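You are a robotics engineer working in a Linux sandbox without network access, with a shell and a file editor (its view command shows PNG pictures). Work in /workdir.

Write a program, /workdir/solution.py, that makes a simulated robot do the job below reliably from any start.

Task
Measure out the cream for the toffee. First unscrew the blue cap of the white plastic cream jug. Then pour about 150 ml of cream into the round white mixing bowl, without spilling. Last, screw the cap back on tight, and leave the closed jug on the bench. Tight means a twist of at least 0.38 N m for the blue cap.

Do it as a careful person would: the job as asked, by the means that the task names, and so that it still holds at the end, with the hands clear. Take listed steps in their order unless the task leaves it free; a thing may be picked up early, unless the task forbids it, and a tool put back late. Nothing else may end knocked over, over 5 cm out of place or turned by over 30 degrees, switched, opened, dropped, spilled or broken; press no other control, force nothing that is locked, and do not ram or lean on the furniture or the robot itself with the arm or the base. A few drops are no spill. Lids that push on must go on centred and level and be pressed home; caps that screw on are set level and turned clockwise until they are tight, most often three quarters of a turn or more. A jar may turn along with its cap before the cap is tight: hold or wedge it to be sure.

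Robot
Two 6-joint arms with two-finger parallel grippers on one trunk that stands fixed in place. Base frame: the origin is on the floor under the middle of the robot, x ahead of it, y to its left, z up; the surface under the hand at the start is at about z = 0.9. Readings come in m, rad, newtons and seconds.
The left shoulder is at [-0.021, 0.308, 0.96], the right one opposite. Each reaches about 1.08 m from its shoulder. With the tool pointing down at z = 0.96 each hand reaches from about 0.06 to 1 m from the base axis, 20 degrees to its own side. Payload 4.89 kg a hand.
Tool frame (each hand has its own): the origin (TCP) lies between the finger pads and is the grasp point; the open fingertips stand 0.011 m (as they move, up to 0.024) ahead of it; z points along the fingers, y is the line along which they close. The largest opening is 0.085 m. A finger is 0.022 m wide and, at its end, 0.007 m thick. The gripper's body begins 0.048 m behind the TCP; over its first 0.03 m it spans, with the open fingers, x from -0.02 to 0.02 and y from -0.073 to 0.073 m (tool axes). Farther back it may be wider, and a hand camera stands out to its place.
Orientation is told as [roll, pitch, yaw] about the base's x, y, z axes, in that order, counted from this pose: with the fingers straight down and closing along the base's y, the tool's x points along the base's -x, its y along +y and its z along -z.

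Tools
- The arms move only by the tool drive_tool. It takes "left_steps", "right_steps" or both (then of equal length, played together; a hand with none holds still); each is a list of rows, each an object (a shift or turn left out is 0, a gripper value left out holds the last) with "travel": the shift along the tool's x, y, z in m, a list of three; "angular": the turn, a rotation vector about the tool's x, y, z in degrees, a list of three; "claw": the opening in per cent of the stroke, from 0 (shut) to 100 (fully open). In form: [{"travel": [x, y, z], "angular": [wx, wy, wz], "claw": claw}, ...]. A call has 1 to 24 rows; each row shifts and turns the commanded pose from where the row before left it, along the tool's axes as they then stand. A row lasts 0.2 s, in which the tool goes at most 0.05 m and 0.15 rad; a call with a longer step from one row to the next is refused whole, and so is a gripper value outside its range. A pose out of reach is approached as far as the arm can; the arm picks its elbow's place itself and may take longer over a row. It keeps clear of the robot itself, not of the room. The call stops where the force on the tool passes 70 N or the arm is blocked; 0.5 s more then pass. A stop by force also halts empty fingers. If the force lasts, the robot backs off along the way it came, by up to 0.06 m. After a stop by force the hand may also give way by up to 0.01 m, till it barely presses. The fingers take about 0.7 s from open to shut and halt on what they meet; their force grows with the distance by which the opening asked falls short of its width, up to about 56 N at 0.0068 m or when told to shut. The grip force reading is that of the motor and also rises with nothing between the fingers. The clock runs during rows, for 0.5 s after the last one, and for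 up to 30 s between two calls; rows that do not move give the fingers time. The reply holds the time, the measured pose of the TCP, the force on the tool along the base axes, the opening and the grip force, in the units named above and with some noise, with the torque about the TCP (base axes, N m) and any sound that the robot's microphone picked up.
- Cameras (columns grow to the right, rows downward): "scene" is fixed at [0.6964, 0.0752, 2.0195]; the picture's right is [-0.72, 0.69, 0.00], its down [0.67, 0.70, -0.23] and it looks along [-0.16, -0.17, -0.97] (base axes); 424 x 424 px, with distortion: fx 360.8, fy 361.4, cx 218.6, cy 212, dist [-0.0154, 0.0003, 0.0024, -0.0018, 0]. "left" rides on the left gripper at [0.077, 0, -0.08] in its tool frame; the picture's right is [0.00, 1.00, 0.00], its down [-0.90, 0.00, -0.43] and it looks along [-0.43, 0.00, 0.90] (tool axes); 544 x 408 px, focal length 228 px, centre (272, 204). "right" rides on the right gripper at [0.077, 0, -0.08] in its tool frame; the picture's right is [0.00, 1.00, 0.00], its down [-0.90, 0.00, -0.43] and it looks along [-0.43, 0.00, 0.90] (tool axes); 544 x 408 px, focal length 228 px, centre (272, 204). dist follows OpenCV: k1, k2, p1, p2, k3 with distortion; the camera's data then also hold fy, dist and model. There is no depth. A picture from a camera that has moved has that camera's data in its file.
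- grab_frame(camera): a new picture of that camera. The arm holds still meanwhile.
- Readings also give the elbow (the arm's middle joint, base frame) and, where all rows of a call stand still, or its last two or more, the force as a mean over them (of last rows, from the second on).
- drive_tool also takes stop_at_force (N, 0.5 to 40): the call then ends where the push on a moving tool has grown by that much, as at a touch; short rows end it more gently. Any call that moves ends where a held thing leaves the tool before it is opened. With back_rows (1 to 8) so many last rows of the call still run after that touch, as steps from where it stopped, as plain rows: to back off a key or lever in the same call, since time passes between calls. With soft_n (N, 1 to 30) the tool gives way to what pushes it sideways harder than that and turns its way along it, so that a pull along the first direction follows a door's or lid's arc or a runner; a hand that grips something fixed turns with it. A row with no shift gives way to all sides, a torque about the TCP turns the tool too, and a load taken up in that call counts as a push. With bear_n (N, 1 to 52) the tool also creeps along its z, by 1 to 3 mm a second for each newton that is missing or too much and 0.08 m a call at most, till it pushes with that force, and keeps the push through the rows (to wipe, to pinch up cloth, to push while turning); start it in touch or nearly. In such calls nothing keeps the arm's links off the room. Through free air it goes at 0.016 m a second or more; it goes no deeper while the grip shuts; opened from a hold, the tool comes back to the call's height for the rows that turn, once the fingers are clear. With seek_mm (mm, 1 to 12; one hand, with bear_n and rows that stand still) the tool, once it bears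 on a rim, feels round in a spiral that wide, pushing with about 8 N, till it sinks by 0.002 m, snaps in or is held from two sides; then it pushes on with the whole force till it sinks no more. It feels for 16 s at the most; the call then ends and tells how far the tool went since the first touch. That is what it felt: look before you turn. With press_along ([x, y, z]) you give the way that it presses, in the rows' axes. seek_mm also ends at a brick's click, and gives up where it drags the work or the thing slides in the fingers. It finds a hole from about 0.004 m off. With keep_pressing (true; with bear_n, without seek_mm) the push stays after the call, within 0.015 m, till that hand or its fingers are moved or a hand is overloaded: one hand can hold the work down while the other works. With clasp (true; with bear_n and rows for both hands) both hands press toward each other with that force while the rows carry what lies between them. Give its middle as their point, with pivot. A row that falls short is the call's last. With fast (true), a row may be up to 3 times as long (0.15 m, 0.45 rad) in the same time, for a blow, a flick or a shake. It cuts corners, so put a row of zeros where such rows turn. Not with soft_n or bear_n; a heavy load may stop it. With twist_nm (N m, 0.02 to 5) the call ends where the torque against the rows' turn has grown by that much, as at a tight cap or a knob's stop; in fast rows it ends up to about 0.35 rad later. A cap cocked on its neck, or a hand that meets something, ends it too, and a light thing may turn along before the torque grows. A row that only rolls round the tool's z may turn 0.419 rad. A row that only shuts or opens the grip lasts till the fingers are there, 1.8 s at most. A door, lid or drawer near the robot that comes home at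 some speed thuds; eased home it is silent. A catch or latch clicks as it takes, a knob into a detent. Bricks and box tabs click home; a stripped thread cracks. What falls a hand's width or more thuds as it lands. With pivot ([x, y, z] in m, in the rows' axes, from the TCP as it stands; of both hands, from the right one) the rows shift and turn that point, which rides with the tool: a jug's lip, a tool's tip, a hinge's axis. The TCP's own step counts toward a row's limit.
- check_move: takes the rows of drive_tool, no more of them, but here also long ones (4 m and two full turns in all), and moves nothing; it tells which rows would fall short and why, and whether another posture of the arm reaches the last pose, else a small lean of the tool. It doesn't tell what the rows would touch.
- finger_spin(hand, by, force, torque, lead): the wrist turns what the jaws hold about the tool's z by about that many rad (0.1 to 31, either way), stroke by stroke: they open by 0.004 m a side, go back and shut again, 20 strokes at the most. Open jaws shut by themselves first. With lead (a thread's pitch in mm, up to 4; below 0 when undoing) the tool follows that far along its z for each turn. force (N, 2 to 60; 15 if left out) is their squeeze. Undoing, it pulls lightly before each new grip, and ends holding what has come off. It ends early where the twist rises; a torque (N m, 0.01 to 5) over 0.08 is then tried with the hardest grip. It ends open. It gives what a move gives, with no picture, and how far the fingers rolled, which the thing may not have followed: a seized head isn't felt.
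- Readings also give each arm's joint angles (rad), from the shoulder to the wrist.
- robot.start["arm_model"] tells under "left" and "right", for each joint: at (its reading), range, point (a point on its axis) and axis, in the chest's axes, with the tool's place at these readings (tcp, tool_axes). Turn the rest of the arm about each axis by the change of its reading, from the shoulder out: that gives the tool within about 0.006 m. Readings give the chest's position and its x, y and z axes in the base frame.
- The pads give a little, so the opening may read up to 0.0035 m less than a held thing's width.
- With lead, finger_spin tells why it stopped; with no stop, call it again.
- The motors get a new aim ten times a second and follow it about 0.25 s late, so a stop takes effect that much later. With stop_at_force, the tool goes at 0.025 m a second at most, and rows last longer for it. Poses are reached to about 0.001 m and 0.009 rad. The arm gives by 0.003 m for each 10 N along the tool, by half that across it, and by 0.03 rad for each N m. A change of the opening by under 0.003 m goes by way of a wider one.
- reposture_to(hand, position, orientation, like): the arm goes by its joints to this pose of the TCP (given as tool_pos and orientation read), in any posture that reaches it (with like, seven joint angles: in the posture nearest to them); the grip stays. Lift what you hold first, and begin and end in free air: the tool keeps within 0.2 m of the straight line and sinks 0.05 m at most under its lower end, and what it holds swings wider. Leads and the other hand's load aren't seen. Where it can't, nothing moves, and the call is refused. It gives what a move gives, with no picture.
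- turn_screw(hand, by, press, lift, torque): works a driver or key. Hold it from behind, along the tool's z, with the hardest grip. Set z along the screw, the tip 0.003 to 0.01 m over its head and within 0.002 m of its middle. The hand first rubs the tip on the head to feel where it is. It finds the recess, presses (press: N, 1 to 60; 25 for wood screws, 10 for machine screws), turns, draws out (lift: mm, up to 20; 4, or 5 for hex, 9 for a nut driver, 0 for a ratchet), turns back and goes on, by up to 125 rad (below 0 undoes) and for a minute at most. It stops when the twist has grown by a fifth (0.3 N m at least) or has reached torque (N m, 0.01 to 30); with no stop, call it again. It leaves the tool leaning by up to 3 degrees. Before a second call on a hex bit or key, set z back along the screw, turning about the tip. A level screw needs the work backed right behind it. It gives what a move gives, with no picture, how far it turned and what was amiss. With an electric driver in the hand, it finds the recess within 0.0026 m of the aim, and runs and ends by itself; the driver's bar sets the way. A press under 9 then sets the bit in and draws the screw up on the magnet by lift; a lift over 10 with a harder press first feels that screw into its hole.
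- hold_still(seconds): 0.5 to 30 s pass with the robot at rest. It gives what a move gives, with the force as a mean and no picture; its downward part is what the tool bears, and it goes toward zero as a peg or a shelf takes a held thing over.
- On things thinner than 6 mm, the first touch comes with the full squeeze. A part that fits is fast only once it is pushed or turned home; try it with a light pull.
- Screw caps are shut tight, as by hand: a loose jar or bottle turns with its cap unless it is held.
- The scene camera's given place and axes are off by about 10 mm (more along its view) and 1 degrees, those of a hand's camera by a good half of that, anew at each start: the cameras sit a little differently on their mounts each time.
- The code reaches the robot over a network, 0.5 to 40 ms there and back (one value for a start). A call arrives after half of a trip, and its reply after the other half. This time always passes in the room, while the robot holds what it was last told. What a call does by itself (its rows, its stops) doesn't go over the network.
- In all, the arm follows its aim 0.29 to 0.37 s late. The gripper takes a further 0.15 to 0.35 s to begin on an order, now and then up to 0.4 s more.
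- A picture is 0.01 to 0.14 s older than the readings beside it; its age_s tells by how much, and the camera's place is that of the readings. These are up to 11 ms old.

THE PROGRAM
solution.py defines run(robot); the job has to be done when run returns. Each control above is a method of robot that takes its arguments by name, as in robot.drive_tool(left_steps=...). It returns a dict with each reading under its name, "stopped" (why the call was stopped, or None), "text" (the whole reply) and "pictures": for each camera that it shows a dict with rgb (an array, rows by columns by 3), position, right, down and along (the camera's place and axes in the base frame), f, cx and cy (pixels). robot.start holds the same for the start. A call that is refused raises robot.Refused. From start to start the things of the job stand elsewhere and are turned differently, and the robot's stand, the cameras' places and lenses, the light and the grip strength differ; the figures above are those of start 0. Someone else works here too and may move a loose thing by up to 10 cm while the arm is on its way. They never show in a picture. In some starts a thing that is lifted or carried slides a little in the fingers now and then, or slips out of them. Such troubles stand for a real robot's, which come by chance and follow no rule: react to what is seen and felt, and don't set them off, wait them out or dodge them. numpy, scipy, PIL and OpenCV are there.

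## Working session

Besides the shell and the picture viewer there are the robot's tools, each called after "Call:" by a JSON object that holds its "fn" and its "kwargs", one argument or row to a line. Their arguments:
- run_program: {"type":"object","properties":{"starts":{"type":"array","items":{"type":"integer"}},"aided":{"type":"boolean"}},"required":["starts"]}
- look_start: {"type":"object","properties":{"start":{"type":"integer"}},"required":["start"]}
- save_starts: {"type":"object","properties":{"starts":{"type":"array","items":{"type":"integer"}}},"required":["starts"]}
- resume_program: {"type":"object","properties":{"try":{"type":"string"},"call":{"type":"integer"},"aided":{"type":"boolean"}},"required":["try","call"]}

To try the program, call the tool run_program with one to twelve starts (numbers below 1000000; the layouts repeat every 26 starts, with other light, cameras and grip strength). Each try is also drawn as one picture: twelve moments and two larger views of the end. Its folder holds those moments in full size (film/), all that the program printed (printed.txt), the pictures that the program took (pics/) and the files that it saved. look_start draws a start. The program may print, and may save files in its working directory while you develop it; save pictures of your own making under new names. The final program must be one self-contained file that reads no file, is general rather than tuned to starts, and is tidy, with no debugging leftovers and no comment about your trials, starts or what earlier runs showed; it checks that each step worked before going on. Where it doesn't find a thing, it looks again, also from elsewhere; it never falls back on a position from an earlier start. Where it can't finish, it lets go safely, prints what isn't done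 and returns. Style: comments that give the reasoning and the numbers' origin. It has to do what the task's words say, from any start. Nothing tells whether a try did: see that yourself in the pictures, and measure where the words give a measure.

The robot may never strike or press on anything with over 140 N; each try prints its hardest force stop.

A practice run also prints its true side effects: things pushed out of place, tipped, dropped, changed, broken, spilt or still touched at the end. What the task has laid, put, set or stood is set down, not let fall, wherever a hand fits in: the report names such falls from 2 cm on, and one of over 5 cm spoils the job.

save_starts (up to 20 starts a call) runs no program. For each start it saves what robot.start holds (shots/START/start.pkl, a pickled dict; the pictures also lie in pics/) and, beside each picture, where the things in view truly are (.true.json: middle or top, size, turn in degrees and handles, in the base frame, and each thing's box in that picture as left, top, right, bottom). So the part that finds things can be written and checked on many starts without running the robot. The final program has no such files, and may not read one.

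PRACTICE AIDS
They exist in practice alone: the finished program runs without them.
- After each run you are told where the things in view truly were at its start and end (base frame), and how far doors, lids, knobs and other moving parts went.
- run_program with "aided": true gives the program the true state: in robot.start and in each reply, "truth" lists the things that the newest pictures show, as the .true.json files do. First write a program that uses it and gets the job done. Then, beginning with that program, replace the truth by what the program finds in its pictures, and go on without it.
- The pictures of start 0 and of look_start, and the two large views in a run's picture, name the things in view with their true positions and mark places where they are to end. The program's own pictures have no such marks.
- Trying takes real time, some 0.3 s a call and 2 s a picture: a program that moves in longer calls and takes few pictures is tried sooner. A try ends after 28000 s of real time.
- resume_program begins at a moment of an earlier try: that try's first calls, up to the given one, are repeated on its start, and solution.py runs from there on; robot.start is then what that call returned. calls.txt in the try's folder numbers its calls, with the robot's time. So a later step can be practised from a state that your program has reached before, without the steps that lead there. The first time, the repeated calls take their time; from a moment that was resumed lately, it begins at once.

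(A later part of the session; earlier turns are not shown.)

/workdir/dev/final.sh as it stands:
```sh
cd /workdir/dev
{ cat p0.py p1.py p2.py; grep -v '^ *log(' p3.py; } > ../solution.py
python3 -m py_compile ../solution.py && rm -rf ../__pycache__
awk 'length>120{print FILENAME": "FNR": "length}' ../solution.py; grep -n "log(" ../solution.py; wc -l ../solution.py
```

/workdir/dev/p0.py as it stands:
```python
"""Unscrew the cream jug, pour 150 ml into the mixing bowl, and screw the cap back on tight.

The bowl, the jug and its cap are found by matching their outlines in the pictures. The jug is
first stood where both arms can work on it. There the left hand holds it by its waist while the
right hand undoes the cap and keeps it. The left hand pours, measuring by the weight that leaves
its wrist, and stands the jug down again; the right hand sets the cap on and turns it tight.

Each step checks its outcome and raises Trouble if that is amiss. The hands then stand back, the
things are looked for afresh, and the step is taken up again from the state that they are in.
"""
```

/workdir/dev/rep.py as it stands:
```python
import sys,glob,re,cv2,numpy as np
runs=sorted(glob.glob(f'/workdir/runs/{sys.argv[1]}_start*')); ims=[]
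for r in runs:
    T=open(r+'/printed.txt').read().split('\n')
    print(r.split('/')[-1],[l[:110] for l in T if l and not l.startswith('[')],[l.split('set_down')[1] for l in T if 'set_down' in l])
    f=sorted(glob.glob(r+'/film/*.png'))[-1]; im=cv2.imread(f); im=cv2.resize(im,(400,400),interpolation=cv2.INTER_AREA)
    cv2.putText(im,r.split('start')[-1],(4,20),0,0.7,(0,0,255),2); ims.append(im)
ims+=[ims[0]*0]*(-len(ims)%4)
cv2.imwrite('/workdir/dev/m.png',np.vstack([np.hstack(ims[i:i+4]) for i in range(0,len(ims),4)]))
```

```bash
cd /workdir; sh dev/final.sh; cp solution.py dev/final_v2.py; cat dev/p1.py; python3 -m pyflakes solution.py 2>&1 | head
```

```text
156:    light = np.log((view.rgb.mean(2) + 5) / (np.median(view.rgb) + 5))
644:        self.lag = np.exp(self.random.uniform(np.log(4), np.log(16), self.COUNT))
1271 ../solution.py
from contextlib import suppress

import cv2
import numpy as np
from scipy import ndimage, optimize
from scipy.spatial.transform import Rotation, Slerp

UP = np.array([0.0, 0.0, 1.0])
TOOL_DOWN = np.diag([-1.0, 1.0, -1.0])      # the tool's axes at orientation [0, 0, 0]
OTHER = {"left": "right", "right": "left"}
BENCH_Z = 0.9

# The jug (m), measured in its own frame: origin under the neck, x toward the handle. Each level
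# is a rounded rectangle |x|^n + |y / 0.8|^n = h^n with the half length h listed here.
JUG_LEVELS = [0.0, 0.002, 0.008, 0.115, 0.128, 0.14, 0.152, 0.162, 0.19, 0.2, 0.212, 0.222, 0.248]
JUG_HALF = [0.044, 0.052, 0.055, 0.055, 0.053, 0.048, 0.041, 0.038, 0.0355, 0.033, 0.025, 0.018, 0.017]
JUG_ASPECT, JUG_POWER, JUG_HEIGHT = 0.8, 3.5, 0.248
HANDLE_LINE = [(0.02, 0.218), (0.036, 0.215), (0.052, 0.208), (0.061, 0.193), (0.068, 0.174),
               (0.068, 0.155), (0.066, 0.135), (0.055, 0.117)]           # (x, z) of its middle
HANDLE_RADIUS = 0.008
CAP_RADIUS, CAP_HEIGHT = 0.0211, 0.014
CAP_ON_JUG = BENCH_Z + 0.244                # height of the cap's middle when it is tight
CAP_ON_BENCH = BENCH_Z + CAP_HEIGHT / 2
BOWL_RADIUS, BOWL_HEIGHT, SCALE_HEIGHT = 0.096, 0.129, 0.078
# Edges of an open finger as the hand's camera sees them (tool frame, mm): six of the pad, one of its link.
FINGER_EDGES = np.array([
    [(11, 49.5, -23), (11, 49.5, 10.7)], [(11, 49.5, 10.7), (11, 42.5, 10.7)], [(11, 42.5, 10.7), (-11, 42.5, 10.7)],
    [(-11, 42.5, 10.7), (-11, 42.5, -23)], [(11, 43.9, 10.7), (11, 43.9, -23)], [(11, 44, -24.3), (11, 49.5, -24.3)],
    [(13, 44.5, -28.5), (13, 33, -41)]])


def unit(v):
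    return v / np.linalg.norm(v, axis=-1, keepdims=True)


def turn(vector):
    return Rotation.from_rotvec(vector.reshape(-1, 3)).as_matrix().reshape(*vector.shape, 3)


def turn_vector(matrix):
    return Rotation.from_matrix(matrix).as_rotvec()


def heading(angle):
    return np.stack([np.cos(angle), np.sin(angle), np.zeros_like(angle)], -1)


def wrap(angle):
    return (angle + np.pi) % (2 * np.pi) - np.pi


def at_height(point, z):
    return np.array([point[0], point[1], z])


def lattice(reach, step, depth=0.0):
    """Shifts on a grid, up to `reach` either way in x and y and `depth` in z."""
    axes = [np.arange(-round(r / step), round(r / step) + 1) * step for r in (reach, reach, depth)]
    return np.stack(np.meshgrid(*axes), -1).reshape(-1, 3)


class View:
    """A picture with its camera, and the direction of the edges in it."""

    def __init__(self, picture):
        self.rgb = np.asarray(picture["rgb"], np.float32)
        self.eye = np.array(picture["position"], float)
        self.axes = np.array([picture["right"], picture["down"], picture["along"]], float)
        self.focal = np.array([picture["f"], picture.get("fy", picture["f"])])
        self.centre = np.array([picture["cx"], picture["cy"]]) - 0.5
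        self.dist = np.array(picture.get("dist", np.zeros(5)), float)
        # Edges are kept as twice their angle, so it is all one which side is the brighter, and
        # with a strength that levels off just above the picture's grain, so that a faint edge of
        # the white jug on a highlight counts as much as a hard one.
        soft = cv2.GaussianBlur(self.rgb, (0, 0), 1.0)
        gx, gy = (cv2.Sobel(soft, cv2.CV_32F, a, 1 - a) / 8 for a in (1, 0))
        power = (gx * gx + gy * gy).sum(2)
        grain = max(2.0, 6 * np.percentile(power, 25))
        self.edges = np.dstack([(gx * gx - gy * gy).sum(2), (2 * gx * gy).sum(2)]) / (power + grain)[..., None]
        self.free = np.ones(power.shape, np.float32)

    def distort(self, flat):
        k1, k2, p1, p2, k3 = self.dist
        x, y = flat[..., 0], flat[..., 1]
        r = x * x + y * y
        gain = 1 + r * (k1 + r * (k2 + r * k3))
        return np.stack([x * gain + 2 * p1 * x * y + p2 * (r + 2 * x * x),
                         y * gain + 2 * p2 * x * y + p1 * (r + 2 * y * y)], -1)

    def project(self, points):
        local = (points - self.eye) @ self.axes.T
        flat = np.clip(local[..., :2] / np.maximum(local[..., 2:], 1e-3), -2, 2)
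        return (self.distort(flat) if self.dist.any() else flat) * self.focal + self.centre

    def ray(self, pixels):
        flat = (pixels - self.centre) / self.focal
        ideal = flat
        for _ in range(4):
            ideal = ideal + flat - self.distort(ideal)
        return unit(np.concatenate([ideal, np.ones_like(ideal[..., :1])], -1) @ self.axes)

    def sample(self, image, points):
        """The image's values at a 2-d array of points in space; zero outside the picture."""
        return cv2.remap(image, self.project(points).astype(np.float32), None, cv2.INTER_LINEAR)

    def hide(self, balls, radii):
        """Leave out of every match what these balls (the robot's own parts) cover."""
        for ball, radius in zip(balls, radii):
            sight = unit(ball - self.eye)
            if sight @ self.axes[2] > 0.3 and np.linalg.norm(ball - self.eye) > 2 * radius:
                ring = ball + radius * unit(np.cross(sight, COMPASS @ self.axes[:2]))
                cv2.fillConvexPoly(self.free, cv2.convexHull(self.project(ring).astype(np.int32)), 0)
        self.edges *= self.free[..., None]

    def match(self, points, tangents, shifts, blur=0.0):
        """For each shift of a curve in space, how well edges run along it: 1 all round, 0 by chance.

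        Up to half of the curve may be hidden at no cost.
        """
        edges = cv2.GaussianBlur(self.edges, (0, 0), blur) if blur else self.edges
        field = np.dstack([edges, self.free])
        a, b = unit(self.project(points + 1e-3 * tangents) - self.project(points) + 1e-9).T
        scores = []
        for i in range(0, len(shifts), 2000):
            seen = self.sample(field, shifts[i:i + 2000, None] + points)
            agreement = seen[..., 0] @ (b * b - a * a) - seen[..., 1] @ (2 * a * b)
            scores.append(agreement / np.maximum(seen[..., 2].sum(1), len(points) / 2))
        return np.concatenate(scores)


def mount_error(view, tcp, axes):
    """Where a hand camera truly sits, less where it is said to (its own axes), from the open fingers.

    Their edges have to lie on edges, the pads' faces on something dark, and the pads' sides, which
    catch the light, on something lighter. The mount's half degree of tilt is left: it is absorbed
    at the pads, and makes only 1 mm at 0.1 m beyond them.
    """
    def both(points):
        return np.vstack([points, points * [1, -1, 1]]) / 1000 @ axes.T

    outline = both(np.vstack([np.linspace(a, b, 14)[1:-1] for a, b in FINGER_EDGES]))
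    tangents = unit(both(np.repeat(FINGER_EDGES[:, 1] - FINGER_EDGES[:, 0], 12, 0)))
    far_face, face, side = (both(np.linspace((x, y, -21), (x, y, 8), 8))
                            for x, y in ((-8, 42.5), (7, 42.5), (11, 46.8)))
    light = np.log((view.rgb.mean(2) + 5) / (np.median(view.rgb) + 5))
    best = np.zeros(3)
    for reach, step in ((0.018, 0.0012), (0.0018, 0.0003)):
        errors = best + lattice(reach, step, 2 * reach)
        shifts = tcp - errors @ view.axes
        fits = view.match(tcp + outline, tangents, shifts - tcp, blur=1.5)
        a, b, c = (np.vstack([view.sample(light, part[:, None] + line) for part in np.array_split(shifts, 4)])
                   for line in (far_face, face, side))
        scores = fits + (np.clip(c - b, -0.4, 0.4) - np.clip(a, -0.4, 0)).mean(1)
        best = errors[scores.argmax()]
    return best, fits[scores.argmax()]


def circle(radius, count):
    angles = np.linspace(0, 2 * np.pi, count, endpoint=False)
    return radius * heading(angles), heading(angles + np.pi / 2)


CAP_EDGES = np.vstack([circle(CAP_RADIUS, 90)[0] + s * CAP_HEIGHT / 2 * UP for s in (-1, 1)])
COMPASS = circle(1.0, 64)[0][:, :2]


def blue_patches(view):
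    """The outline (px) of each deep blue patch: where its colour ends on rays from its middle.

    The arms' pale blue covers have nearly as much green as blue, and so drop out.
    """
    red, green, blue = np.moveaxis(cv2.GaussianBlur(view.rgb, (0, 0), 0.7), 2, 0)
    depth = blue - (red + green) / 2
    labels, _ = ndimage.label((depth > 35) & (blue > 1.25 * green) & (blue > 1.5 * red))
    steps = np.arange(0, 100, 0.1)
    patches = []
    for label in 1 + np.flatnonzero(np.bincount(labels.ravel())[1:] >= 40):
        middle = np.argwhere(labels == label).mean(0)[::-1]
        colour = cv2.remap(depth, (middle + steps[:, None, None] * COMPASS).astype(np.float32), None, cv2.INTER_LINEAR)
        # Shade dims the colour gently; at the outline it more than halves within three pixels.
        outside = colour[30:] < np.maximum(0.45 * colour[:-30], 15)
        patches.append(middle + steps[30 + outside.argmax(0), None] * COMPASS)
    return patches


def fit_cap(view, patch, z=None, level=True):
    """The cap that best gives a patch's outline: its middle, its lean (a turn), the misfit in radii.

    Its size tells how far away it is. So does a known height z, but only from above; so that is
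    not imposed but weighed in, a millimetre as three pixels. Stretches of the outline that are far
    off count for little: there the cap is hidden, or runs into something else that is blue.
    """
    radius = np.median(np.linalg.norm(patch - patch.mean(0), axis=1))

    def unpack(v):
        return v[:3], np.zeros(3) if level else at_height(v[3:], 0)

    def beyond(v):
        middle, lean = unpack(v)
        reach = (view.project(middle + CAP_EDGES @ turn(lean).T) @ COMPASS.T).max(0)
        return (patch @ COMPASS.T - reach).max(1)

    def misfit(v, far):
        return np.append(far * np.tanh(beyond(v) / far), 0 if z is None else 3000 * (v[2] - z))

    best = [*(view.eye + view.ray(patch.mean(0)) * view.focal[0] * CAP_RADIUS / radius), 0, 0]
    for far in (1000.0, radius, 3.0, 1.2):      # px; what counts as far off shrinks as the fit closes in
        best = optimize.least_squares(misfit, best, x_scale=[1e-3] * 3 + [0.03] * 2, args=(far,), max_nfev=30).x
    return *unpack(best), np.sqrt(np.mean(beyond(best) ** 2) + misfit(best, 1)[-1] ** 2 / len(patch)) / radius


def fit_bowl(view, near, reach):
    """The middle of the bowl's rim within `reach` of a point and at its height, and how well it fits."""
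    rim, tangents = circle(BOWL_RADIUS, 90)
    inside = np.vstack([0.4 * rim[::6], 0.8 * rim[::3]])
    white = (view.rgb.min(2) > np.median(view.rgb.min(2))) * view.free
    for shifts in (lattice(reach, 0.003), lattice(0.004, 0.001)):
        scores = view.match(near + rim, tangents, shifts)
        if reach > 2 * BOWL_RADIUS:     # a wide search takes in the pan, which is as round but not white inside
            shares = [view.sample(white, near + part[:, None] + inside).mean(1) for part in np.array_split(shifts, 4)]
            scores *= np.minimum(np.concatenate(shares) / 0.6, 1)
        near = near + shifts[scores.argmax()]
    return near, scores.max()


def jug_excess(points):
    """How far points (jug frame) lie outside the jug's body, sideways; below zero inside."""
    x, y, z = np.moveaxis(points, -1, 0)
    size = (abs(x) ** JUG_POWER + abs(y / JUG_ASPECT) ** JUG_POWER) ** (1 / JUG_POWER)
    return size - np.interp(z, JUG_LEVELS, JUG_HALF, left=0, right=0)


def jug_surface():
    """Points and normals of the body on a grid of level by angle, and of the handle's middle line."""
    levels = np.linspace(0, JUG_HEIGHT, 100)
    ring = heading(np.linspace(0, 2 * np.pi, 121))
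    ring = ring / np.linalg.norm(ring, JUG_POWER, axis=1, keepdims=True) * [1, JUG_ASPECT, 0]
    body = np.interp(levels, JUG_LEVELS, JUG_HALF)[:, None, None] * ring + levels[:, None, None] * UP
    normals = unit(np.cross(np.gradient(body, axis=1), np.gradient(body, axis=0)))
    knots = np.insert(np.array(HANDLE_LINE), 1, 0, axis=1)
    handle = np.vstack([np.linspace(a, b, 8, endpoint=False) for a, b in zip(knots, knots[1:])])
    return body, normals, handle


JUG_BODY, JUG_NORMALS, JUG_HANDLE = jug_surface()


def jug_outline(eye, place, yaw, capped):
    """The edges that an upright jug shows to a camera: points and tangents in the base frame."""
    spin = turn(yaw * UP)
    eye = (eye - place) @ spin
    # The body's outline is where its surface turns away from the camera.
    facing = ((eye - JUG_BODY) * JUG_NORMALS).sum(2) > 0
    grazing = np.zeros_like(facing)
    grazing[1:] |= facing[1:] != facing[:-1]
    grazing[:, 1:] |= facing[:, 1:] != facing[:, :-1]
    along = unit(np.gradient(JUG_HANDLE, axis=0))
    across = HANDLE_RADIUS * unit(np.cross(along, eye - JUG_HANDLE))
    points = [JUG_BODY[grazing], JUG_HANDLE + across, JUG_HANDLE - across]
    tangents = [unit(np.cross(JUG_NORMALS[grazing], eye - JUG_BODY[grazing])), along, along]
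    if not capped:
        points.append(JUG_BODY[-1])
        tangents.append(unit(np.gradient(JUG_BODY[-1], axis=0)))
    points, tangents = np.vstack(points), np.vstack(tangents)
    # Drop what the body or the cap hides, and thin the rest to an even spacing as it is seen.
    sight = unit(eye - points)
    seen = jug_excess(points[:, None] + sight[:, None] * np.linspace(0, 0.25, 26)[:, None]).min(1) > -0.001
    at_top = points + sight * (JUG_HEIGHT - points[:, 2:]) / sight[:, 2:]
    if capped:
        seen &= np.hypot(at_top[:, 0], at_top[:, 1]) > CAP_RADIUS + 0.002
    keep = np.flatnonzero(seen)[np.unique(np.round(at_top[seen] / 0.002), axis=0, return_index=True)[1]]
    return place + points[keep] @ spin.T, tangents[keep] @ spin.T


def fit_jug(view, place, reach, capped, yaw=None):
    """Place and yaw of the jug within `reach` of a place (and 30 degrees of a yaw), and how well it fits."""
    first_turns = np.arange(-180, 180, 10) if yaw is None else np.arange(-30, 31, 10)
    place, yaw, score = at_height(place, BENCH_Z), yaw or 0.0, 0.0
    stages = ((lattice(reach, 0.004), first_turns, 1.0),
              (lattice(0.006, 0.0015), np.arange(-12, 13, 4), 0.0),
              (lattice(0.002, 0.0005), np.arange(-3, 4), 0.0))
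    for shifts, turns, blur in stages:
        yaws = yaw + np.radians(turns)
        scores = np.array([view.match(*jug_outline(view.eye, place, a, capped), shifts, blur) for a in yaws])
        i, j = np.unravel_index(scores.argmax(), scores.shape)
        place, yaw, score = place + shifts[j], wrap(yaws[i]), scores[i, j]
    return place, yaw, score
python3.13: No module named pyflakes
```

Call:
{"fn": "run_program", "kwargs": {
  "starts": [4004,4007,4009,4010,4012,4014,4017,4019,4021,4023,4026,4028]
}}

```text
start 4004: the program ran to its end; ended at 408 s after 152 calls; force stops 0; side effects: none; picture: runs/035_start4004/film.png
truly, at the start (base frame, m): cream jug middle [0.738, -0.318, 1.024], turned 154.0 degrees; white mixing bowl middle [0.642, 0.122, 1.042], turned 180.0 degrees; pin magnet middle [0.762, 0.052, 1.316], turned 0.0 degrees; bench scale tare key middle [0.5, 0.051, 0.939], slid to -0.0 (shut 0.0, open 0.002); blue cap middle [0.748, -0.323, 1.144], turned 154.0 degrees; round cake tin middle [0.435, -0.662, 1.183], turned -140.0 degrees; bench scale power key middle [0.5, 0.191, 0.939], slid to -0.0 (shut 0.0, open 0.002)
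truly, at the end (base frame, m): cream jug middle [0.523, -0.186, 1.024], turned -28.0 degrees; white mixing bowl middle [0.642, 0.122, 1.042], turned -180.0 degrees; blue cap middle [0.513, -0.18, 1.144], turned -117.0 degrees; pin magnet middle [0.762, 0.052, 1.316], turned 0.0 degrees; hob power key middle [0.487, 0.337, 0.964], slid to -0.0 (shut 0.0, open 0.002); bench scale power key middle [0.5, 0.191, 0.939], slid to -0.0 (shut 0.0, open 0.002); butter piece middle [0.619, 0.401, 1.059], turned -168.0 degrees; hob plus key middle [0.487, 0.385, 0.964], slid to -0.0 (shut 0.0, open 0.002); bench scale tare key middle [0.5, 0.051, 0.939], slid to -0.0 (shut 0.0, open 0.002); hob minus key middle [0.487, 0.423, 0.964], slid to -0.0 (shut 0.0, open 0.002); butter piece middle [0.68, 0.395, 1.063], turned -162.0 degrees; round cake tin middle [0.435, -0.662, 1.183], turned -140.0 degrees; butter piece middle [0.61, 0.488, 1.066], turned -180.0 degrees; bench scale middle [0.603, 0.122, 0.939], turned -90.0 degrees; butter piece middle [0.672, 0.453, 1.058], turned -166.0 degrees
truly, parts that move: bench scale tare key slides from 0 (shut) to 2 (open) mm: -0 at the start, -0 to -0 on the way, -0 at the end; bench scale power key slides from 0 (shut) to 2 (open) mm: -0 at the start, -0 to -0 on the way, -0 at the end; hob power key slides from 0 (shut) to 2 (open) mm: -0 at the start, -0 to -0 on the way, -0 at the end; hob plus key slides from 0 (shut) to 2 (open) mm: -0 at the start, -0 to -0 on the way, -0 at the end; hob minus key slides from 0 (shut) to 2 (open) mm: -0 at the start, -0 to -0 on the way, -0 at the end
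Poured 147 ml of cream, by weight.

start 4007: the program ran to its end; ended at 368 s after 141 calls; force stops 0; side effects: none; picture: runs/035_start4007/film.png
truly, at the start (base frame, m): cream jug middle [0.734, -0.205, 1.024], turned -163.0 degrees; white mixing bowl middle [0.642, 0.072, 1.042], turned 180.0 degrees; bench scale power key middle [0.5, 0.141, 0.939], slid to -0.0 (shut 0.0, open 0.002); pin magnet middle [0.762, 0.002, 1.316], turned 0.0 degrees; bench scale tare key middle [0.5, 0.001, 0.939], slid to -0.0 (shut 0.0, open 0.002); hob power key middle [0.487, 0.287, 0.964], slid to -0.0 (shut 0.0, open 0.002); hob plus key middle [0.487, 0.335, 0.964], slid to -0.0 (shut 0.0, open 0.002); butter piece middle [0.619, 0.351, 1.059], turned -168.0 degrees
truly, at the end (base frame, m): cream jug middle [0.523, -0.228, 1.024], turned -27.0 degrees; white mixing bowl middle [0.642, 0.072, 1.042], turned 180.0 degrees; blue cap middle [0.513, -0.223, 1.144], turned 66.0 degrees; pin magnet middle [0.762, 0.002, 1.316], turned 0.0 degrees; hob power key middle [0.487, 0.287, 0.964], slid to -0.0 (shut 0.0, open 0.002); bench scale power key middle [0.5, 0.141, 0.939], slid to -0.0 (shut 0.0, open 0.002); butter piece middle [0.619, 0.351, 1.059], turned -168.0 degrees; hob plus key middle [0.487, 0.335, 0.964], slid to -0.0 (shut 0.0, open 0.002); bench scale tare key middle [0.5, 0.001, 0.939], slid to -0.0 (shut 0.0, open 0.002); butter piece middle [0.68, 0.345, 1.063], turned -162.0 degrees; hob minus key middle [0.487, 0.373, 0.964], slid to -0.0 (shut 0.0, open 0.002); round cake tin middle [0.434, -0.712, 1.183], turned -140.0 degrees; butter piece middle [0.61, 0.438, 1.066], turned 180.0 degrees; bench scale middle [0.603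, 0.072, 0.939], turned -90.0 degrees; butter piece middle [0.672, 0.403, 1.058], turned -166.0 degrees
truly, parts that move: bench scale power key slides from 0 (shut) to 2 (open) mm: -0 at the start, -0 to -0 on the way, -0 at the end; bench scale tare key slides from 0 (shut) to 2 (open) mm: -0 at the start, -0 to -0 on the way, -0 at the end; hob power key slides from 0 (shut) to 2 (open) mm: -0 at the start, -0 to -0 on the way, -0 at the end; hob plus key slides from 0 (shut) to 2 (open) mm: -0 at the start, -0 to -0 on the way, -0 at the end; hob minus key slides from 0 (shut) to 2 (open) mm: -0 at the start, -0 to -0 on the way, -0 at the end
Poured 147 ml of cream, by weight.

start 4009: the program ran to its end; ended at 334 s after 130 calls; force stops 0; side effects: none; picture: runs/035_start4009/film.png
truly, at the start (base frame, m): cream jug middle [0.449, -0.074, 1.024], turned 95.0 degrees; white mixing bowl middle [0.692, 0.172, 1.042], turned 180.0 degrees; blue cap middle [0.45, -0.085, 1.144], turned 95.0 degrees
truly, at the end (base frame, m): cream jug middle [0.581, -0.132, 1.024], turned -19.0 degrees; white mixing bowl middle [0.692, 0.172, 1.042], turned 180.0 degrees; blue cap middle [0.57, -0.129, 1.144], turned -108.0 degrees; pin magnet middle [0.812, 0.102, 1.316], turned 0.0 degrees; hob power key middle [0.537, 0.387, 0.964], slid to -0.0 (shut 0.0, open 0.002); bench scale power key middle [0.55, 0.241, 0.939], slid to -0.0 (shut 0.0, open 0.002); butter piece middle [0.669, 0.451, 1.059], turned -168.0 degrees; hob plus key middle [0.537, 0.435, 0.964], slid to -0.0 (shut 0.0, open 0.002); bench scale tare key middle [0.55, 0.101, 0.939], slid to -0.0 (shut 0.0, open 0.002); butter piece middle [0.73, 0.445, 1.063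], turned -162.0 degrees; round cake tin middle [0.484, -0.612, 1.183], turned -140.0 degrees; hob minus key middle [0.537, 0.473, 0.964], slid to -0.0 (shut 0.0, open 0.002); butter piece middle [0.66, 0.538, 1.066], turned 180.0 degrees; bench scale middle [0.653, 0.172, 0.939], turned -90.0 degrees; butter piece middle [0.722, 0.503, 1.058], turned -166.0 degrees
truly, parts that move: hob power key slides from 0 (shut) to 2 (open) mm: -0 at the start, -0 to -0 on the way, -0 at the end; bench scale power key slides from 0 (shut) to 2 (open) mm: -0 at the start, -0 to -0 on the way, -0 at the end; hob plus key slides from 0 (shut) to 2 (open) mm: -0 at the start, -0 to -0 on the way, -0 at the end; bench scale tare key slides from 0 (shut) to 2 (open) mm: -0 at the start, -0 to -0 on the way, -0 at the end; hob minus key slides from 0 (shut) to 2 (open) mm: -0 at the start, -0 to -0 on the way, -0 at the end
Poured 147 ml of cream, by weight.

start 4010: the program ran to its end; ended at 365 s after 148 calls; force stops 0; side effects: none; picture: runs/035_start4010/film.png
truly, at the start (base frame, m): cream jug middle [0.65, -0.118, 1.024], turned 159.0 degrees; white mixing bowl middle [0.592, 0.122, 1.042], turned 180.0 degrees; pin magnet middle [0.712, 0.052, 1.316], turned 0.0 degrees; blue cap middle [0.66, -0.122, 1.144], turned 159.0 degrees; bench scale power key middle [0.45, 0.191, 0.939], slid to -0.0 (shut 0.0, open 0.002); bench scale tare key middle [0.45, 0.051, 0.939], slid to -0.0 (shut 0.0, open 0.002); hob power key middle [0.437, 0.337, 0.964], slid to -0.0 (shut 0.0, open 0.002); butter piece middle [0.569, 0.401, 1.059], turned -168.0 degrees; hob plus key middle [0.437, 0.385, 0.964], slid to -0.0 (shut 0.0, open 0.002); bench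 scale middle [0.553, 0.122, 0.939], turned -90.0 degrees
truly, at the end (base frame, m): cream jug middle [0.476, -0.178, 1.024], turned -30.0 degrees; white mixing bowl middle [0.592, 0.122, 1.042], turned 180.0 degrees; blue cap middle [0.466, -0.172, 1.144], turned -116.0 degrees; pin magnet middle [0.712, 0.052, 1.316], turned 0.0 degrees; hob power key middle [0.437, 0.337, 0.964], slid to -0.0 (shut 0.0, open 0.002); bench scale power key middle [0.45, 0.191, 0.939], slid to -0.0 (shut 0.0, open 0.002); butter piece middle [0.569, 0.401, 1.059], turned -168.0 degrees; hob plus key middle [0.437, 0.385, 0.964], slid to -0.0 (shut 0.0, open 0.002); bench scale tare key middle [0.45, 0.051, 0.939], slid to -0.0 (shut 0.0, open 0.002); butter piece middle [0.63, 0.395, 1.063], turned -162.0 degrees; hob minus key middle [0.437, 0.423, 0.964], slid to -0.0 (shut 0.0, open 0.002); round cake tin middle [0.385, -0.662, 1.183], turned -140.0 degrees; butter piece middle [0.56, 0.488, 1.066], turned -180.0 degrees; bench scale middle [0.553, 0.122, 0.939], turned -90.0 degrees; butter piece middle [0.622, 0.453, 1.058], turned -166.0 degrees
truly, parts that move: bench scale power key slides from 0 (shut) to 2 (open) mm: -0 at the start, -0 to -0 on the way, -0 at the end; bench scale tare key slides from 0 (shut) to 2 (open) mm: -0 at the start, -0 to -0 on the way, -0 at the end; hob power key slides from 0 (shut) to 2 (open) mm: -0 at the start, -0 to -0 on the way, -0 at the end; hob plus key slides from 0 (shut) to 2 (open) mm: -0 at the start, -0 to -0 on the way, -0 at the end; hob minus key slides from 0 (shut) to 2 (open) mm: -0 at the start, -0 to -0 on the way, -0 at the end
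Poured 157 ml of cream, by weight.

start 4012: the program ran to its end; ended at 311 s after 119 calls; force stops 0; side effects: none; picture: runs/035_start4012/film.png
truly, at the start (base frame, m): cream jug middle [0.544, -0.076, 1.024], turned 21.0 degrees; white mixing bowl middle [0.642, 0.122, 1.042], turned 180.0 degrees; blue cap middle [0.534, -0.08, 1.144], turned 21.0 degrees; pin magnet middle [0.762, 0.052, 1.316], turned 0.0 degrees
truly, at the end (base frame, m): cream jug middle [0.528, -0.177, 1.024], turned -21.0 degrees; white mixing bowl middle [0.642, 0.122, 1.042], turned 180.0 degrees; blue cap middle [0.517, -0.173, 1.144], turned -106.0 degrees; pin magnet middle [0.762, 0.052, 1.316], turned 0.0 degrees; hob power key middle [0.487, 0.337, 0.964], slid to -0.0 (shut 0.0, open 0.002); butter piece middle [0.619, 0.401, 1.059], turned -168.0 degrees; bench scale power key middle [0.5, 0.191, 0.939], slid to -0.0 (shut 0.0, open 0.002); hob plus key middle [0.487, 0.385, 0.964], slid to -0.0 (shut 0.0, open 0.002); butter piece middle [0.68, 0.395, 1.063], turned -162.0 degrees; bench scale tare key middle [0.5, 0.051, 0.939], slid to -0.0 (shut 0.0, open 0.002); hob minus key middle [0.487, 0.423, 0.964], slid to -0.0 (shut 0.0, open 0.002); butter piece middle [0.61, 0.488, 1.066], turned 180.0 degrees; round cake tin middle [0.434, -0.662, 1.183], turned -140.0 degrees; bench scale middle [0.603, 0.122, 0.939], turned -90.0 degrees; butter piece middle [0.672, 0.453, 1.058], turned -166.0 degrees
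truly, parts that move: hob power key slides from 0 (shut) to 2 (open) mm: -0 at the start, -0 to -0 on the way, -0 at the end; bench scale power key slides from 0 (shut) to 2 (open) mm: -0 at the start, -0 to -0 on the way, -0 at the end; hob plus key slides from 0 (shut) to 2 (open) mm: -0 at the start, -0 to -0 on the way, -0 at the end; hob minus key slides from 0 (shut) to 2 (open) mm: -0 at the start, -0 to -0 on the way, -0 at the end; bench scale tare key slides from 0 (shut) to 2 (open) mm: -0 at the start, -0 to -0 on the way, -0 at the end
Poured 149 ml of cream, by weight.

start 4014: the program ran to its end; ended at 326 s after 126 calls; force stops 0; side effects: none; picture: runs/035_start4014/film.png
truly, at the start (base frame, m): cream jug middle [0.674, -0.255, 1.024], turned 109.0 degrees; white mixing bowl middle [0.642, 0.122, 1.042], turned 180.0 degrees; blue cap middle [0.678, -0.265, 1.144], turned 109.0 degrees; pin magnet middle [0.762, 0.052, 1.316], turned 0.0 degrees; round cake tin middle [0.435, -0.662, 1.183], turned -140.0 degrees; bench scale tare key middle [0.5, 0.051, 0.939], slid to -0.0 (shut 0.0, open 0.002); bench scale power key middle [0.5, 0.191, 0.939], slid to -0.0 (shut 0.0, open 0.002)
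truly, at the end (base frame, m): cream jug middle [0.522, -0.172, 1.024], turned -20.0 degrees; white mixing bowl middle [0.642, 0.122, 1.042], turned -180.0 degrees; blue cap middle [0.512, -0.169, 1.144], turned -110.0 degrees; hob power key middle [0.487, 0.337, 0.964], slid to -0.0 (shut 0.0, open 0.002); pin magnet middle [0.762, 0.052, 1.316], turned 0.0 degrees; bench scale power key middle [0.5, 0.191, 0.939], slid to -0.0 (shut 0.0, open 0.002); butter piece middle [0.619, 0.401, 1.059], turned -168.0 degrees; hob plus key middle [0.487, 0.385, 0.964], slid to -0.0 (shut 0.0, open 0.002); bench scale tare key middle [0.5, 0.051, 0.939], slid to -0.0 (shut 0.0, open 0.002); hob minus key middle [0.487, 0.423, 0.964], slid to -0.0 (shut 0.0, open 0.002); butter piece middle [0.68, 0.395, 1.063], turned -162.0 degrees; round cake tin middle [0.435, -0.662, 1.183], turned -140.0 degrees; butter piece middle [0.61, 0.488, 1.066], turned -180.0 degrees; bench scale middle [0.603, 0.122, 0.939], turned -90.0 degrees; butter piece middle [0.672, 0.453, 1.058], turned -166.0 degrees
truly, parts that move: bench scale tare key slides from 0 (shut) to 2 (open) mm: -0 at the start, -0 to -0 on the way, -0 at the end; bench scale power key slides from 0 (shut) to 2 (open) mm: -0 at the start, -0 to -0 on the way, -0 at the end; hob power key slides from 0 (shut) to 2 (open) mm: -0 at the start, -0 to -0 on the way, -0 at the end; hob plus key slides from 0 (shut) to 2 (open) mm: -0 at the start, -0 to -0 on the way, -0 at the end; hob minus key slides from 0 (shut) to 2 (open) mm: -0 at the start, -0 to -0 on the way, -0 at the end
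Poured 153 ml of cream, by weight.

start 4017: the program ran to its end; ended at 335 s after 127 calls; force stops 0; side effects: none; picture: runs/035_start4017/film.png
truly, at the start (base frame, m): cream jug middle [0.677, -0.298, 1.024], turned 39.0 degrees; white mixing bowl middle [0.692, 0.122, 1.042], turned 180.0 degrees; blue cap middle [0.669, -0.305, 1.144], turned 39.0 degrees; round cake tin middle [0.485, -0.662, 1.183], turned -140.0 degrees; pin magnet middle [0.812, 0.052, 1.316], turned 0.0 degrees; bench scale tare key middle [0.55, 0.051, 0.939], slid to -0.0 (shut 0.0, open 0.002)
truly, at the end (base frame, m): cream jug middle [0.574, -0.198, 1.024], turned -28.0 degrees; white mixing bowl middle [0.692, 0.122, 1.042], turned -180.0 degrees; blue cap middle [0.565, -0.193, 1.144], turned -117.0 degrees; pin magnet middle [0.812, 0.052, 1.316], turned 0.0 degrees; hob power key middle [0.537, 0.337, 0.964], slid to -0.0 (shut 0.0, open 0.002); bench scale power key middle [0.55, 0.191, 0.939], slid to -0.0 (shut 0.0, open 0.002); butter piece middle [0.669, 0.401, 1.059], turned -168.0 degrees; hob plus key middle [0.537, 0.385, 0.964], slid to -0.0 (shut 0.0, open 0.002); bench scale tare key middle [0.55, 0.051, 0.939], slid to -0.0 (shut 0.0, open 0.002); round cake tin middle [0.485, -0.662, 1.183], turned -140.0 degrees; butter piece middle [0.73, 0.395, 1.063], turned -162.0 degrees; hob minus key middle [0.537, 0.423, 0.964], slid to -0.0 (shut 0.0, open 0.002); butter piece middle [0.66, 0.488, 1.066], turned -180.0 degrees; bench scale middle [0.653, 0.122, 0.939], turned -90.0 degrees; butter piece middle [0.722, 0.453, 1.058], turned -166.0 degrees
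truly, parts that move: bench scale tare key slides from 0 (shut) to 2 (open) mm: -0 at the start, -0 to -0 on the way, -0 at the end; bench scale power key slides from 0 (shut) to 2 (open) mm: -0 at the start, -0 to -0 on the way, -0 at the end; hob power key slides from 0 (shut) to 2 (open) mm: -0 at the start, -0 to -0 on the way, -0 at the end; hob plus key slides from 0 (shut) to 2 (open) mm: -0 at the start, -0 to -0 on the way, -0 at the end; hob minus key slides from 0 (shut) to 2 (open) mm: -0 at the start, -0 to -0 on the way, -0 at the end
Poured 157 ml of cream, by weight.

start 4019: the program ran to its end; ended at 359 s after 133 calls; force stops 0; side effects: none; picture: runs/035_start4019/film.png
truly, at the start (base frame, m): cream jug middle [0.783, -0.128, 1.024], turned -66.0 degrees; white mixing bowl middle [0.692, 0.172, 1.042], turned 180.0 degrees; bench scale tare key middle [0.55, 0.101, 0.939], slid to -0.0 (shut 0.0, open 0.002); bench scale power key middle [0.55, 0.241, 0.939], slid to -0.0 (shut 0.0, open 0.002); pin magnet middle [0.812, 0.102, 1.316], turned 0.0 degrees
truly, at the end (base frame, m): cream jug middle [0.573, -0.128, 1.024], turned -26.0 degrees; white mixing bowl middle [0.692, 0.172, 1.042], turned 180.0 degrees; blue cap middle [0.563, -0.123, 1.144], turned -111.0 degrees; pin magnet middle [0.812, 0.102, 1.316], turned 0.0 degrees; hob power key middle [0.537, 0.387, 0.964], slid to -0.0 (shut 0.0, open 0.002); bench scale power key middle [0.55, 0.241, 0.939], slid to -0.0 (shut 0.0, open 0.002); butter piece middle [0.669, 0.451, 1.059], turned -168.0 degrees; hob plus key middle [0.537, 0.435, 0.964], slid to -0.0 (shut 0.0, open 0.002); bench scale tare key middle [0.55, 0.101, 0.939], slid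 to -0.0 (shut 0.0, open 0.002); butter piece middle [0.73, 0.445, 1.063], turned -162.0 degrees; hob minus key middle [0.537, 0.473, 0.964], slid to -0.0 (shut 0.0, open 0.002); round cake tin middle [0.484, -0.612, 1.183], turned -140.0 degrees; butter piece middle [0.66, 0.538, 1.066], turned 180.0 degrees; bench scale middle [0.653, 0.172, 0.939], turned -90.0 degrees; butter piece middle [0.722, 0.503, 1.058], turned -166.0 degrees
truly, parts that move: bench scale tare key slides from 0 (shut) to 2 (open) mm: -0 at the start, -0 to -0 on the way, -0 at the end; bench scale power key slides from 0 (shut) to 2 (open) mm: -0 at the start, -0 to -0 on the way, -0 at the end; hob power key slides from 0 (shut) to 2 (open) mm: -0 at the start, -0 to -0 on the way, -0 at the end; hob plus key slides from 0 (shut) to 2 (open) mm: -0 at the start, -0 to -0 on the way, -0 at the end; hob minus key slides from 0 (shut) to 2 (open) mm: -0 at the start, -0 to -0 on the way, -0 at the end
Poured 149 ml of cream, by weight.

start 4021: the program ran to its end; ended at 344 s after 130 calls; force stops 0; side effects: none; picture: runs/035_start4021/film.png
truly, at the start (base frame, m): cream jug middle [0.46, -0.263, 1.024], turned -17.0 degrees; white mixing bowl middle [0.642, 0.122, 1.042], turned 180.0 degrees; blue cap middle [0.45, -0.26, 1.144], turned -17.0 degrees; round cake tin middle [0.435, -0.662, 1.183], turned -140.0 degrees; pin magnet middle [0.762, 0.052, 1.316], turned 0.0 degrees; bench scale tare key middle [0.5, 0.051, 0.939], slid to -0.0 (shut 0.0, open 0.002); bench scale power key middle [0.5, 0.191, 0.939], slid to -0.0 (shut 0.0, open 0.002)
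truly, at the end (base frame, m): cream jug middle [0.533, -0.184, 1.024], turned -29.0 degrees; white mixing bowl middle [0.642, 0.122, 1.042], turned -180.0 degrees; blue cap middle [0.524, -0.178, 1.144], turned -133.0 degrees; pin magnet middle [0.762, 0.052, 1.316], turned 0.0 degrees; hob power key middle [0.487, 0.337, 0.964], slid to -0.0 (shut 0.0, open 0.002); bench scale power key middle [0.5, 0.191, 0.939], slid to -0.0 (shut 0.0, open 0.002); butter piece middle [0.619, 0.401, 1.059], turned -168.0 degrees; hob plus key middle [0.487, 0.385, 0.964], slid to -0.0 (shut 0.0, open 0.002); bench scale tare key middle [0.5, 0.051, 0.939], slid to -0.0 (shut 0.0, open 0.002); butter piece middle [0.68, 0.395, 1.063], turned -162.0 degrees; round cake tin middle [0.435, -0.662, 1.183], turned -140.0 degrees; hob minus key middle [0.487, 0.423, 0.964], slid to -0.0 (shut 0.0, open 0.002); butter piece middle [0.61, 0.488, 1.066], turned -180.0 degrees; bench scale middle [0.603, 0.122, 0.939], turned -90.0 degrees; butter piece middle [0.672, 0.453, 1.058], turned -166.0 degrees
truly, parts that move: bench scale tare key slides from 0 (shut) to 2 (open) mm: -0 at the start, -0 to -0 on the way, -0 at the end; bench scale power key slides from 0 (shut) to 2 (open) mm: -0 at the start, -0 to -0 on the way, -0 at the end; hob power key slides from 0 (shut) to 2 (open) mm: -0 at the start, -0 to -0 on the way, -0 at the end; hob plus key slides from 0 (shut) to 2 (open) mm: -0 at the start, -0 to -0 on the way, -0 at the end; hob minus key slides from 0 (shut) to 2 (open) mm: -0 at the start, -0 to -0 on the way, -0 at the end
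Poured 148 ml of cream, by weight.

start 4023: the program ran to its end; ended at 350 s after 126 calls; force stops 0; side effects: none; picture: runs/035_start4023/film.png
truly, at the start (base frame, m): cream jug middle [0.447, -0.295, 1.024], turned 1.0 degrees; white mixing bowl middle [0.642, 0.122, 1.042], turned 180.0 degrees; blue cap middle [0.436, -0.295, 1.144], turned 1.0 degrees; pin magnet middle [0.762, 0.052, 1.316], turned 0.0 degrees; bench scale tare key middle [0.5, 0.051, 0.939], slid to -0.0 (shut 0.0, open 0.002)
truly, at the end (base frame, m): cream jug middle [0.52, -0.186, 1.024], turned -31.0 degrees; white mixing bowl middle [0.642, 0.122, 1.042], turned 180.0 degrees; blue cap middle [0.511, -0.18, 1.144], turned -117.0 degrees; pin magnet middle [0.762, 0.052, 1.316], turned 0.0 degrees; hob power key middle [0.487, 0.337, 0.964], slid to -0.0 (shut 0.0, open 0.002); butter piece middle [0.619, 0.401, 1.059], turned -168.0 degrees; bench scale power key middle [0.5, 0.191, 0.939], slid to -0.0 (shut 0.0, open 0.002); hob plus key middle [0.487, 0.385, 0.964], slid to -0.0 (shut 0.0, open 0.002); butter piece middle [0.68, 0.395, 1.063], turned -162.0 degrees; bench scale tare key middle [0.5, 0.051, 0.939], slid to -0.0 (shut 0.0, open 0.002); hob minus key middle [0.487, 0.423, 0.964], slid to -0.0 (shut 0.0, open 0.002); butter piece middle [0.61, 0.488, 1.066], turned 180.0 degrees; round cake tin middle [0.434, -0.662, 1.183], turned -140.0 degrees; bench scale middle [0.603, 0.122, 0.939], turned -90.0 degrees; butter piece middle [0.672, 0.453, 1.058], turned -166.0 degrees
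truly, parts that move: bench scale tare key slides from 0 (shut) to 2 (open) mm: -0 at the start, -0 to -0 on the way, -0 at the end; bench scale power key slides from 0 (shut) to 2 (open) mm: -0 at the start, -0 to -0 on the way, -0 at the end; hob power key slides from 0 (shut) to 2 (open) mm: -0 at the start, -0 to -0 on the way, -0 at the end; hob plus key slides from 0 (shut) to 2 (open) mm: -0 at the start, -0 to -0 on the way, -0 at the end; hob minus key slides from 0 (shut) to 2 (open) mm: -0 at the start, -0 to -0 on the way, -0 at the end
Poured 152 ml of cream, by weight.

start 4026: the program ran to its end; ended at 320 s after 124 calls; force stops 0; side effects: none; picture: runs/035_start4026/film.png
truly, at the start (base frame, m): cream jug middle [0.588, -0.142, 1.024], turned 11.0 degrees; white mixing bowl middle [0.692, 0.122, 1.042], turned 180.0 degrees; blue cap middle [0.577, -0.144, 1.144], turned 11.0 degrees
truly, at the end (base frame, m): cream jug middle [0.582, -0.183, 1.024], turned -26.0 degrees; white mixing bowl middle [0.692, 0.122, 1.042], turned 180.0 degrees; blue cap middle [0.573, -0.178, 1.144], turned -114.0 degrees; pin magnet middle [0.812, 0.052, 1.316], turned 0.0 degrees; hob power key middle [0.537, 0.337, 0.964], slid to -0.0 (shut 0.0, open 0.002); bench scale power key middle [0.55, 0.191, 0.939], slid to -0.0 (shut 0.0, open 0.002); butter piece middle [0.669, 0.401, 1.059], turned -168.0 degrees; hob plus key middle [0.537, 0.385, 0.964], slid to -0.0 (shut 0.0, open 0.002); bench scale tare key middle [0.55, 0.051, 0.939], slid to -0.0 (shut 0.0, open 0.002); butter piece middle [0.73, 0.395, 1.063], turned -162.0 degrees; hob minus key middle [0.537, 0.423, 0.964], slid to -0.0 (shut 0.0, open 0.002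); round cake tin middle [0.484, -0.662, 1.183], turned -140.0 degrees; butter piece middle [0.66, 0.488, 1.066], turned 180.0 degrees; bench scale middle [0.653, 0.122, 0.939], turned -90.0 degrees; butter piece middle [0.722, 0.453, 1.058], turned -166.0 degrees
truly, parts that move: hob power key slides from 0 (shut) to 2 (open) mm: -0 at the start, -0 to -0 on the way, -0 at the end; bench scale power key slides from 0 (shut) to 2 (open) mm: -0 at the start, -0 to -0 on the way, -0 at the end; hob plus key slides from 0 (shut) to 2 (open) mm: -0 at the start, -0 to -0 on the way, -0 at the end; bench scale tare key slides from 0 (shut) to 2 (open) mm: -0 at the start, -0 to -0 on the way, -0 at the end; hob minus key slides from 0 (shut) to 2 (open) mm: -0 at the start, -0 to -0 on the way, -0 at the end
Poured 150 ml of cream, by weight.

start 4028: the program ran to its end; ended at 472 s after 169 calls; force stops 0; side effects: none; picture: runs/035_start4028/film.png
truly, at the start (base frame, m): cream jug middle [0.648, -0.333, 1.024], turned 105.0 degrees; white mixing bowl middle [0.692, 0.072, 1.042], turned 180.0 degrees; blue cap middle [0.651, -0.343, 1.144], turned 105.0 degrees; pin magnet middle [0.812, 0.002, 1.316], turned 0.0 degrees; round cake tin middle [0.484, -0.712, 1.183], turned -140.0 degrees; bench scale tare key middle [0.55, 0.001, 0.939], slid to -0.0 (shut 0.0, open 0.002)
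truly, at the end (base frame, m): cream jug middle [0.578, -0.226, 1.024], turned -26.0 degrees; white mixing bowl middle [0.692, 0.072, 1.042], turned 180.0 degrees; blue cap middle [0.568, -0.221, 1.144], turned 146.0 degrees; pin magnet middle [0.812, 0.002, 1.316], turned 0.0 degrees; hob power key middle [0.537, 0.287, 0.964], slid to -0.0 (shut 0.0, open 0.002); butter piece middle [0.669, 0.351, 1.059], turned -168.0 degrees; bench scale power key middle [0.55, 0.141, 0.939], slid to -0.0 (shut 0.0, open 0.002); hob plus key middle [0.537, 0.335, 0.964], slid to -0.0 (shut 0.0, open 0.002); bench scale tare key middle [0.55, 0.001, 0.939], slid to -0.0 (shut 0.0, open 0.002); butter piece middle [0.73, 0.345, 1.063], turned -162.0 degrees; hob minus key middle [0.537, 0.373, 0.964], slid to -0.0 (shut 0.0, open 0.002); butter piece middle [0.66, 0.438, 1.066], turned 180.0 degrees; round cake tin middle [0.484, -0.712, 1.183], turned -140.0 degrees; bench scale middle [0.653, 0.072, 0.939], turned -90.0 degrees; butter piece middle [0.722, 0.403, 1.058], turned -166.0 degrees
truly, parts that move: bench scale tare key slides from 0 (shut) to 2 (open) mm: -0 at the start, -0 to -0 on the way, -0 at the end; bench scale power key slides from 0 (shut) to 2 (open) mm: -0 at the start, -0 to -0 on the way, -0 at the end; hob power key slides from 0 (shut) to 2 (open) mm: -0 at the start, -0 to -0 on the way, -0 at the end; hob plus key slides from 0 (shut) to 2 (open) mm: -0 at the start, -0 to -0 on the way, -0 at the end; hob minus key slides from 0 (shut) to 2 (open) mm: -0 at the start, -0 to -0 on the way, -0 at the end
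pour: the jug no longer hangs in the left hand
Poured 144 ml of cream, by weight.
```

```bash
cd /workdir; python3 dev/rep.py 035; cat runs/035_start4028/calls.txt | cut -c1-150 | sed -n 40,125p
```

```text
035_start4004 ['Poured 147 ml of cream, by weight.'] []
035_start4007 ['Poured 147 ml of cream, by weight.'] []
035_start4009 ['Poured 147 ml of cream, by weight.'] []
035_start4010 ['Poured 157 ml of cream, by weight.'] []
035_start4012 ['Poured 149 ml of cream, by weight.'] []
035_start4014 ['Poured 153 ml of cream, by weight.'] []
035_start4017 ['Poured 157 ml of cream, by weight.'] []
035_start4019 ['Poured 149 ml of cream, by weight.'] []
035_start4021 ['Poured 148 ml of cream, by weight.'] []
035_start4023 ['Poured 152 ml of cream, by weight.'] []
035_start4026 ['Poured 150 ml of cream, by weight.'] []
035_start4028 ['pour: the jug no longer hangs in the left hand', 'Poured 144 ml of cream, by weight.'] []
40 105.0 s drive_tool
41 106.3 s drive_tool
42 110.0 s drive_tool
43 110.0 s grab_frame
44 111.8 s drive_tool
45 112.8 s hold_still
46 143.3 s hold_still
47 144.8 s hold_still
48 148.9 s drive_tool
49 150.4 s hold_still
50 152.0 s hold_still
51 154.2 s drive_tool
52 157.0 s drive_tool
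53 159.2 s drive_tool
54 162.1 s drive_tool
55 162.1 s grab_frame
56 193.3 s drive_tool
57 196.6 s drive_tool
58 196.6 s grab_frame
59 198.2 s drive_tool
60 200.6 s drive_tool
61 201.6 s drive_tool
62 202.6 s drive_tool
63 204.6 s drive_tool
64 206.3 s drive_tool
65 209.8 s drive_tool
66 210.9 s hold_still
67 211.9 s hold_still
68 212.9 s hold_still
69 213.9 s hold_still
70 216.7 s drive_tool
71 218.5 s drive_tool
72 220.3 s drive_tool
73 223.1 s drive_tool
74 224.2 s drive_tool
75 224.2 s grab_frame
76 230.0 s drive_tool
77 230.0 s grab_frame
78 231.6 s drive_tool
79 234.7 s drive_tool
80 235.8 s drive_tool
81 236.8 s drive_tool
82 238.8 s drive_tool
83 238.8 s grab_frame
84 239.0 s grab_frame
85 240.7 s drive_tool
86 241.7 s hold_still
87 243.3 s hold_still
88 253.9 s drive_tool
89 253.9 s grab_frame
90 255.4 s drive_tool
91 257.9 s hold_still
92 258.7 s drive_tool
93 261.2 s hold_still
94 262.1 s drive_tool
95 264.6 s hold_still
96 265.4 s drive_tool
97 267.9 s hold_still
98 268.9 s drive_tool
99 271.4 s hold_still
100 272.2 s drive_tool
101 274.7 s hold_still
102 275.5 s drive_tool
103 278.0 s hold_still
104 278.8 s drive_tool
105 281.3 s hold_still
106 282.1 s drive_tool
107 284.6 s hold_still
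108 287.2 s hold_still
109 289.7 s hold_still
110 292.2 s hold_still
111 294.7 s hold_still
112 295.5 s drive_tool
113 298.0 s hold_still
114 298.8 s drive_tool
115 301.4 s hold_still
116 303.9 s hold_still
117 304.7 s drive_tool
118 307.2 s hold_still
119 308.0 s drive_tool
120 310.5 s hold_still
121 313.0 s hold_still
122 315.6 s hold_still
123 316.6 s drive_tool
124 342.1 s hold_still
125 343.6 s hold_still
```

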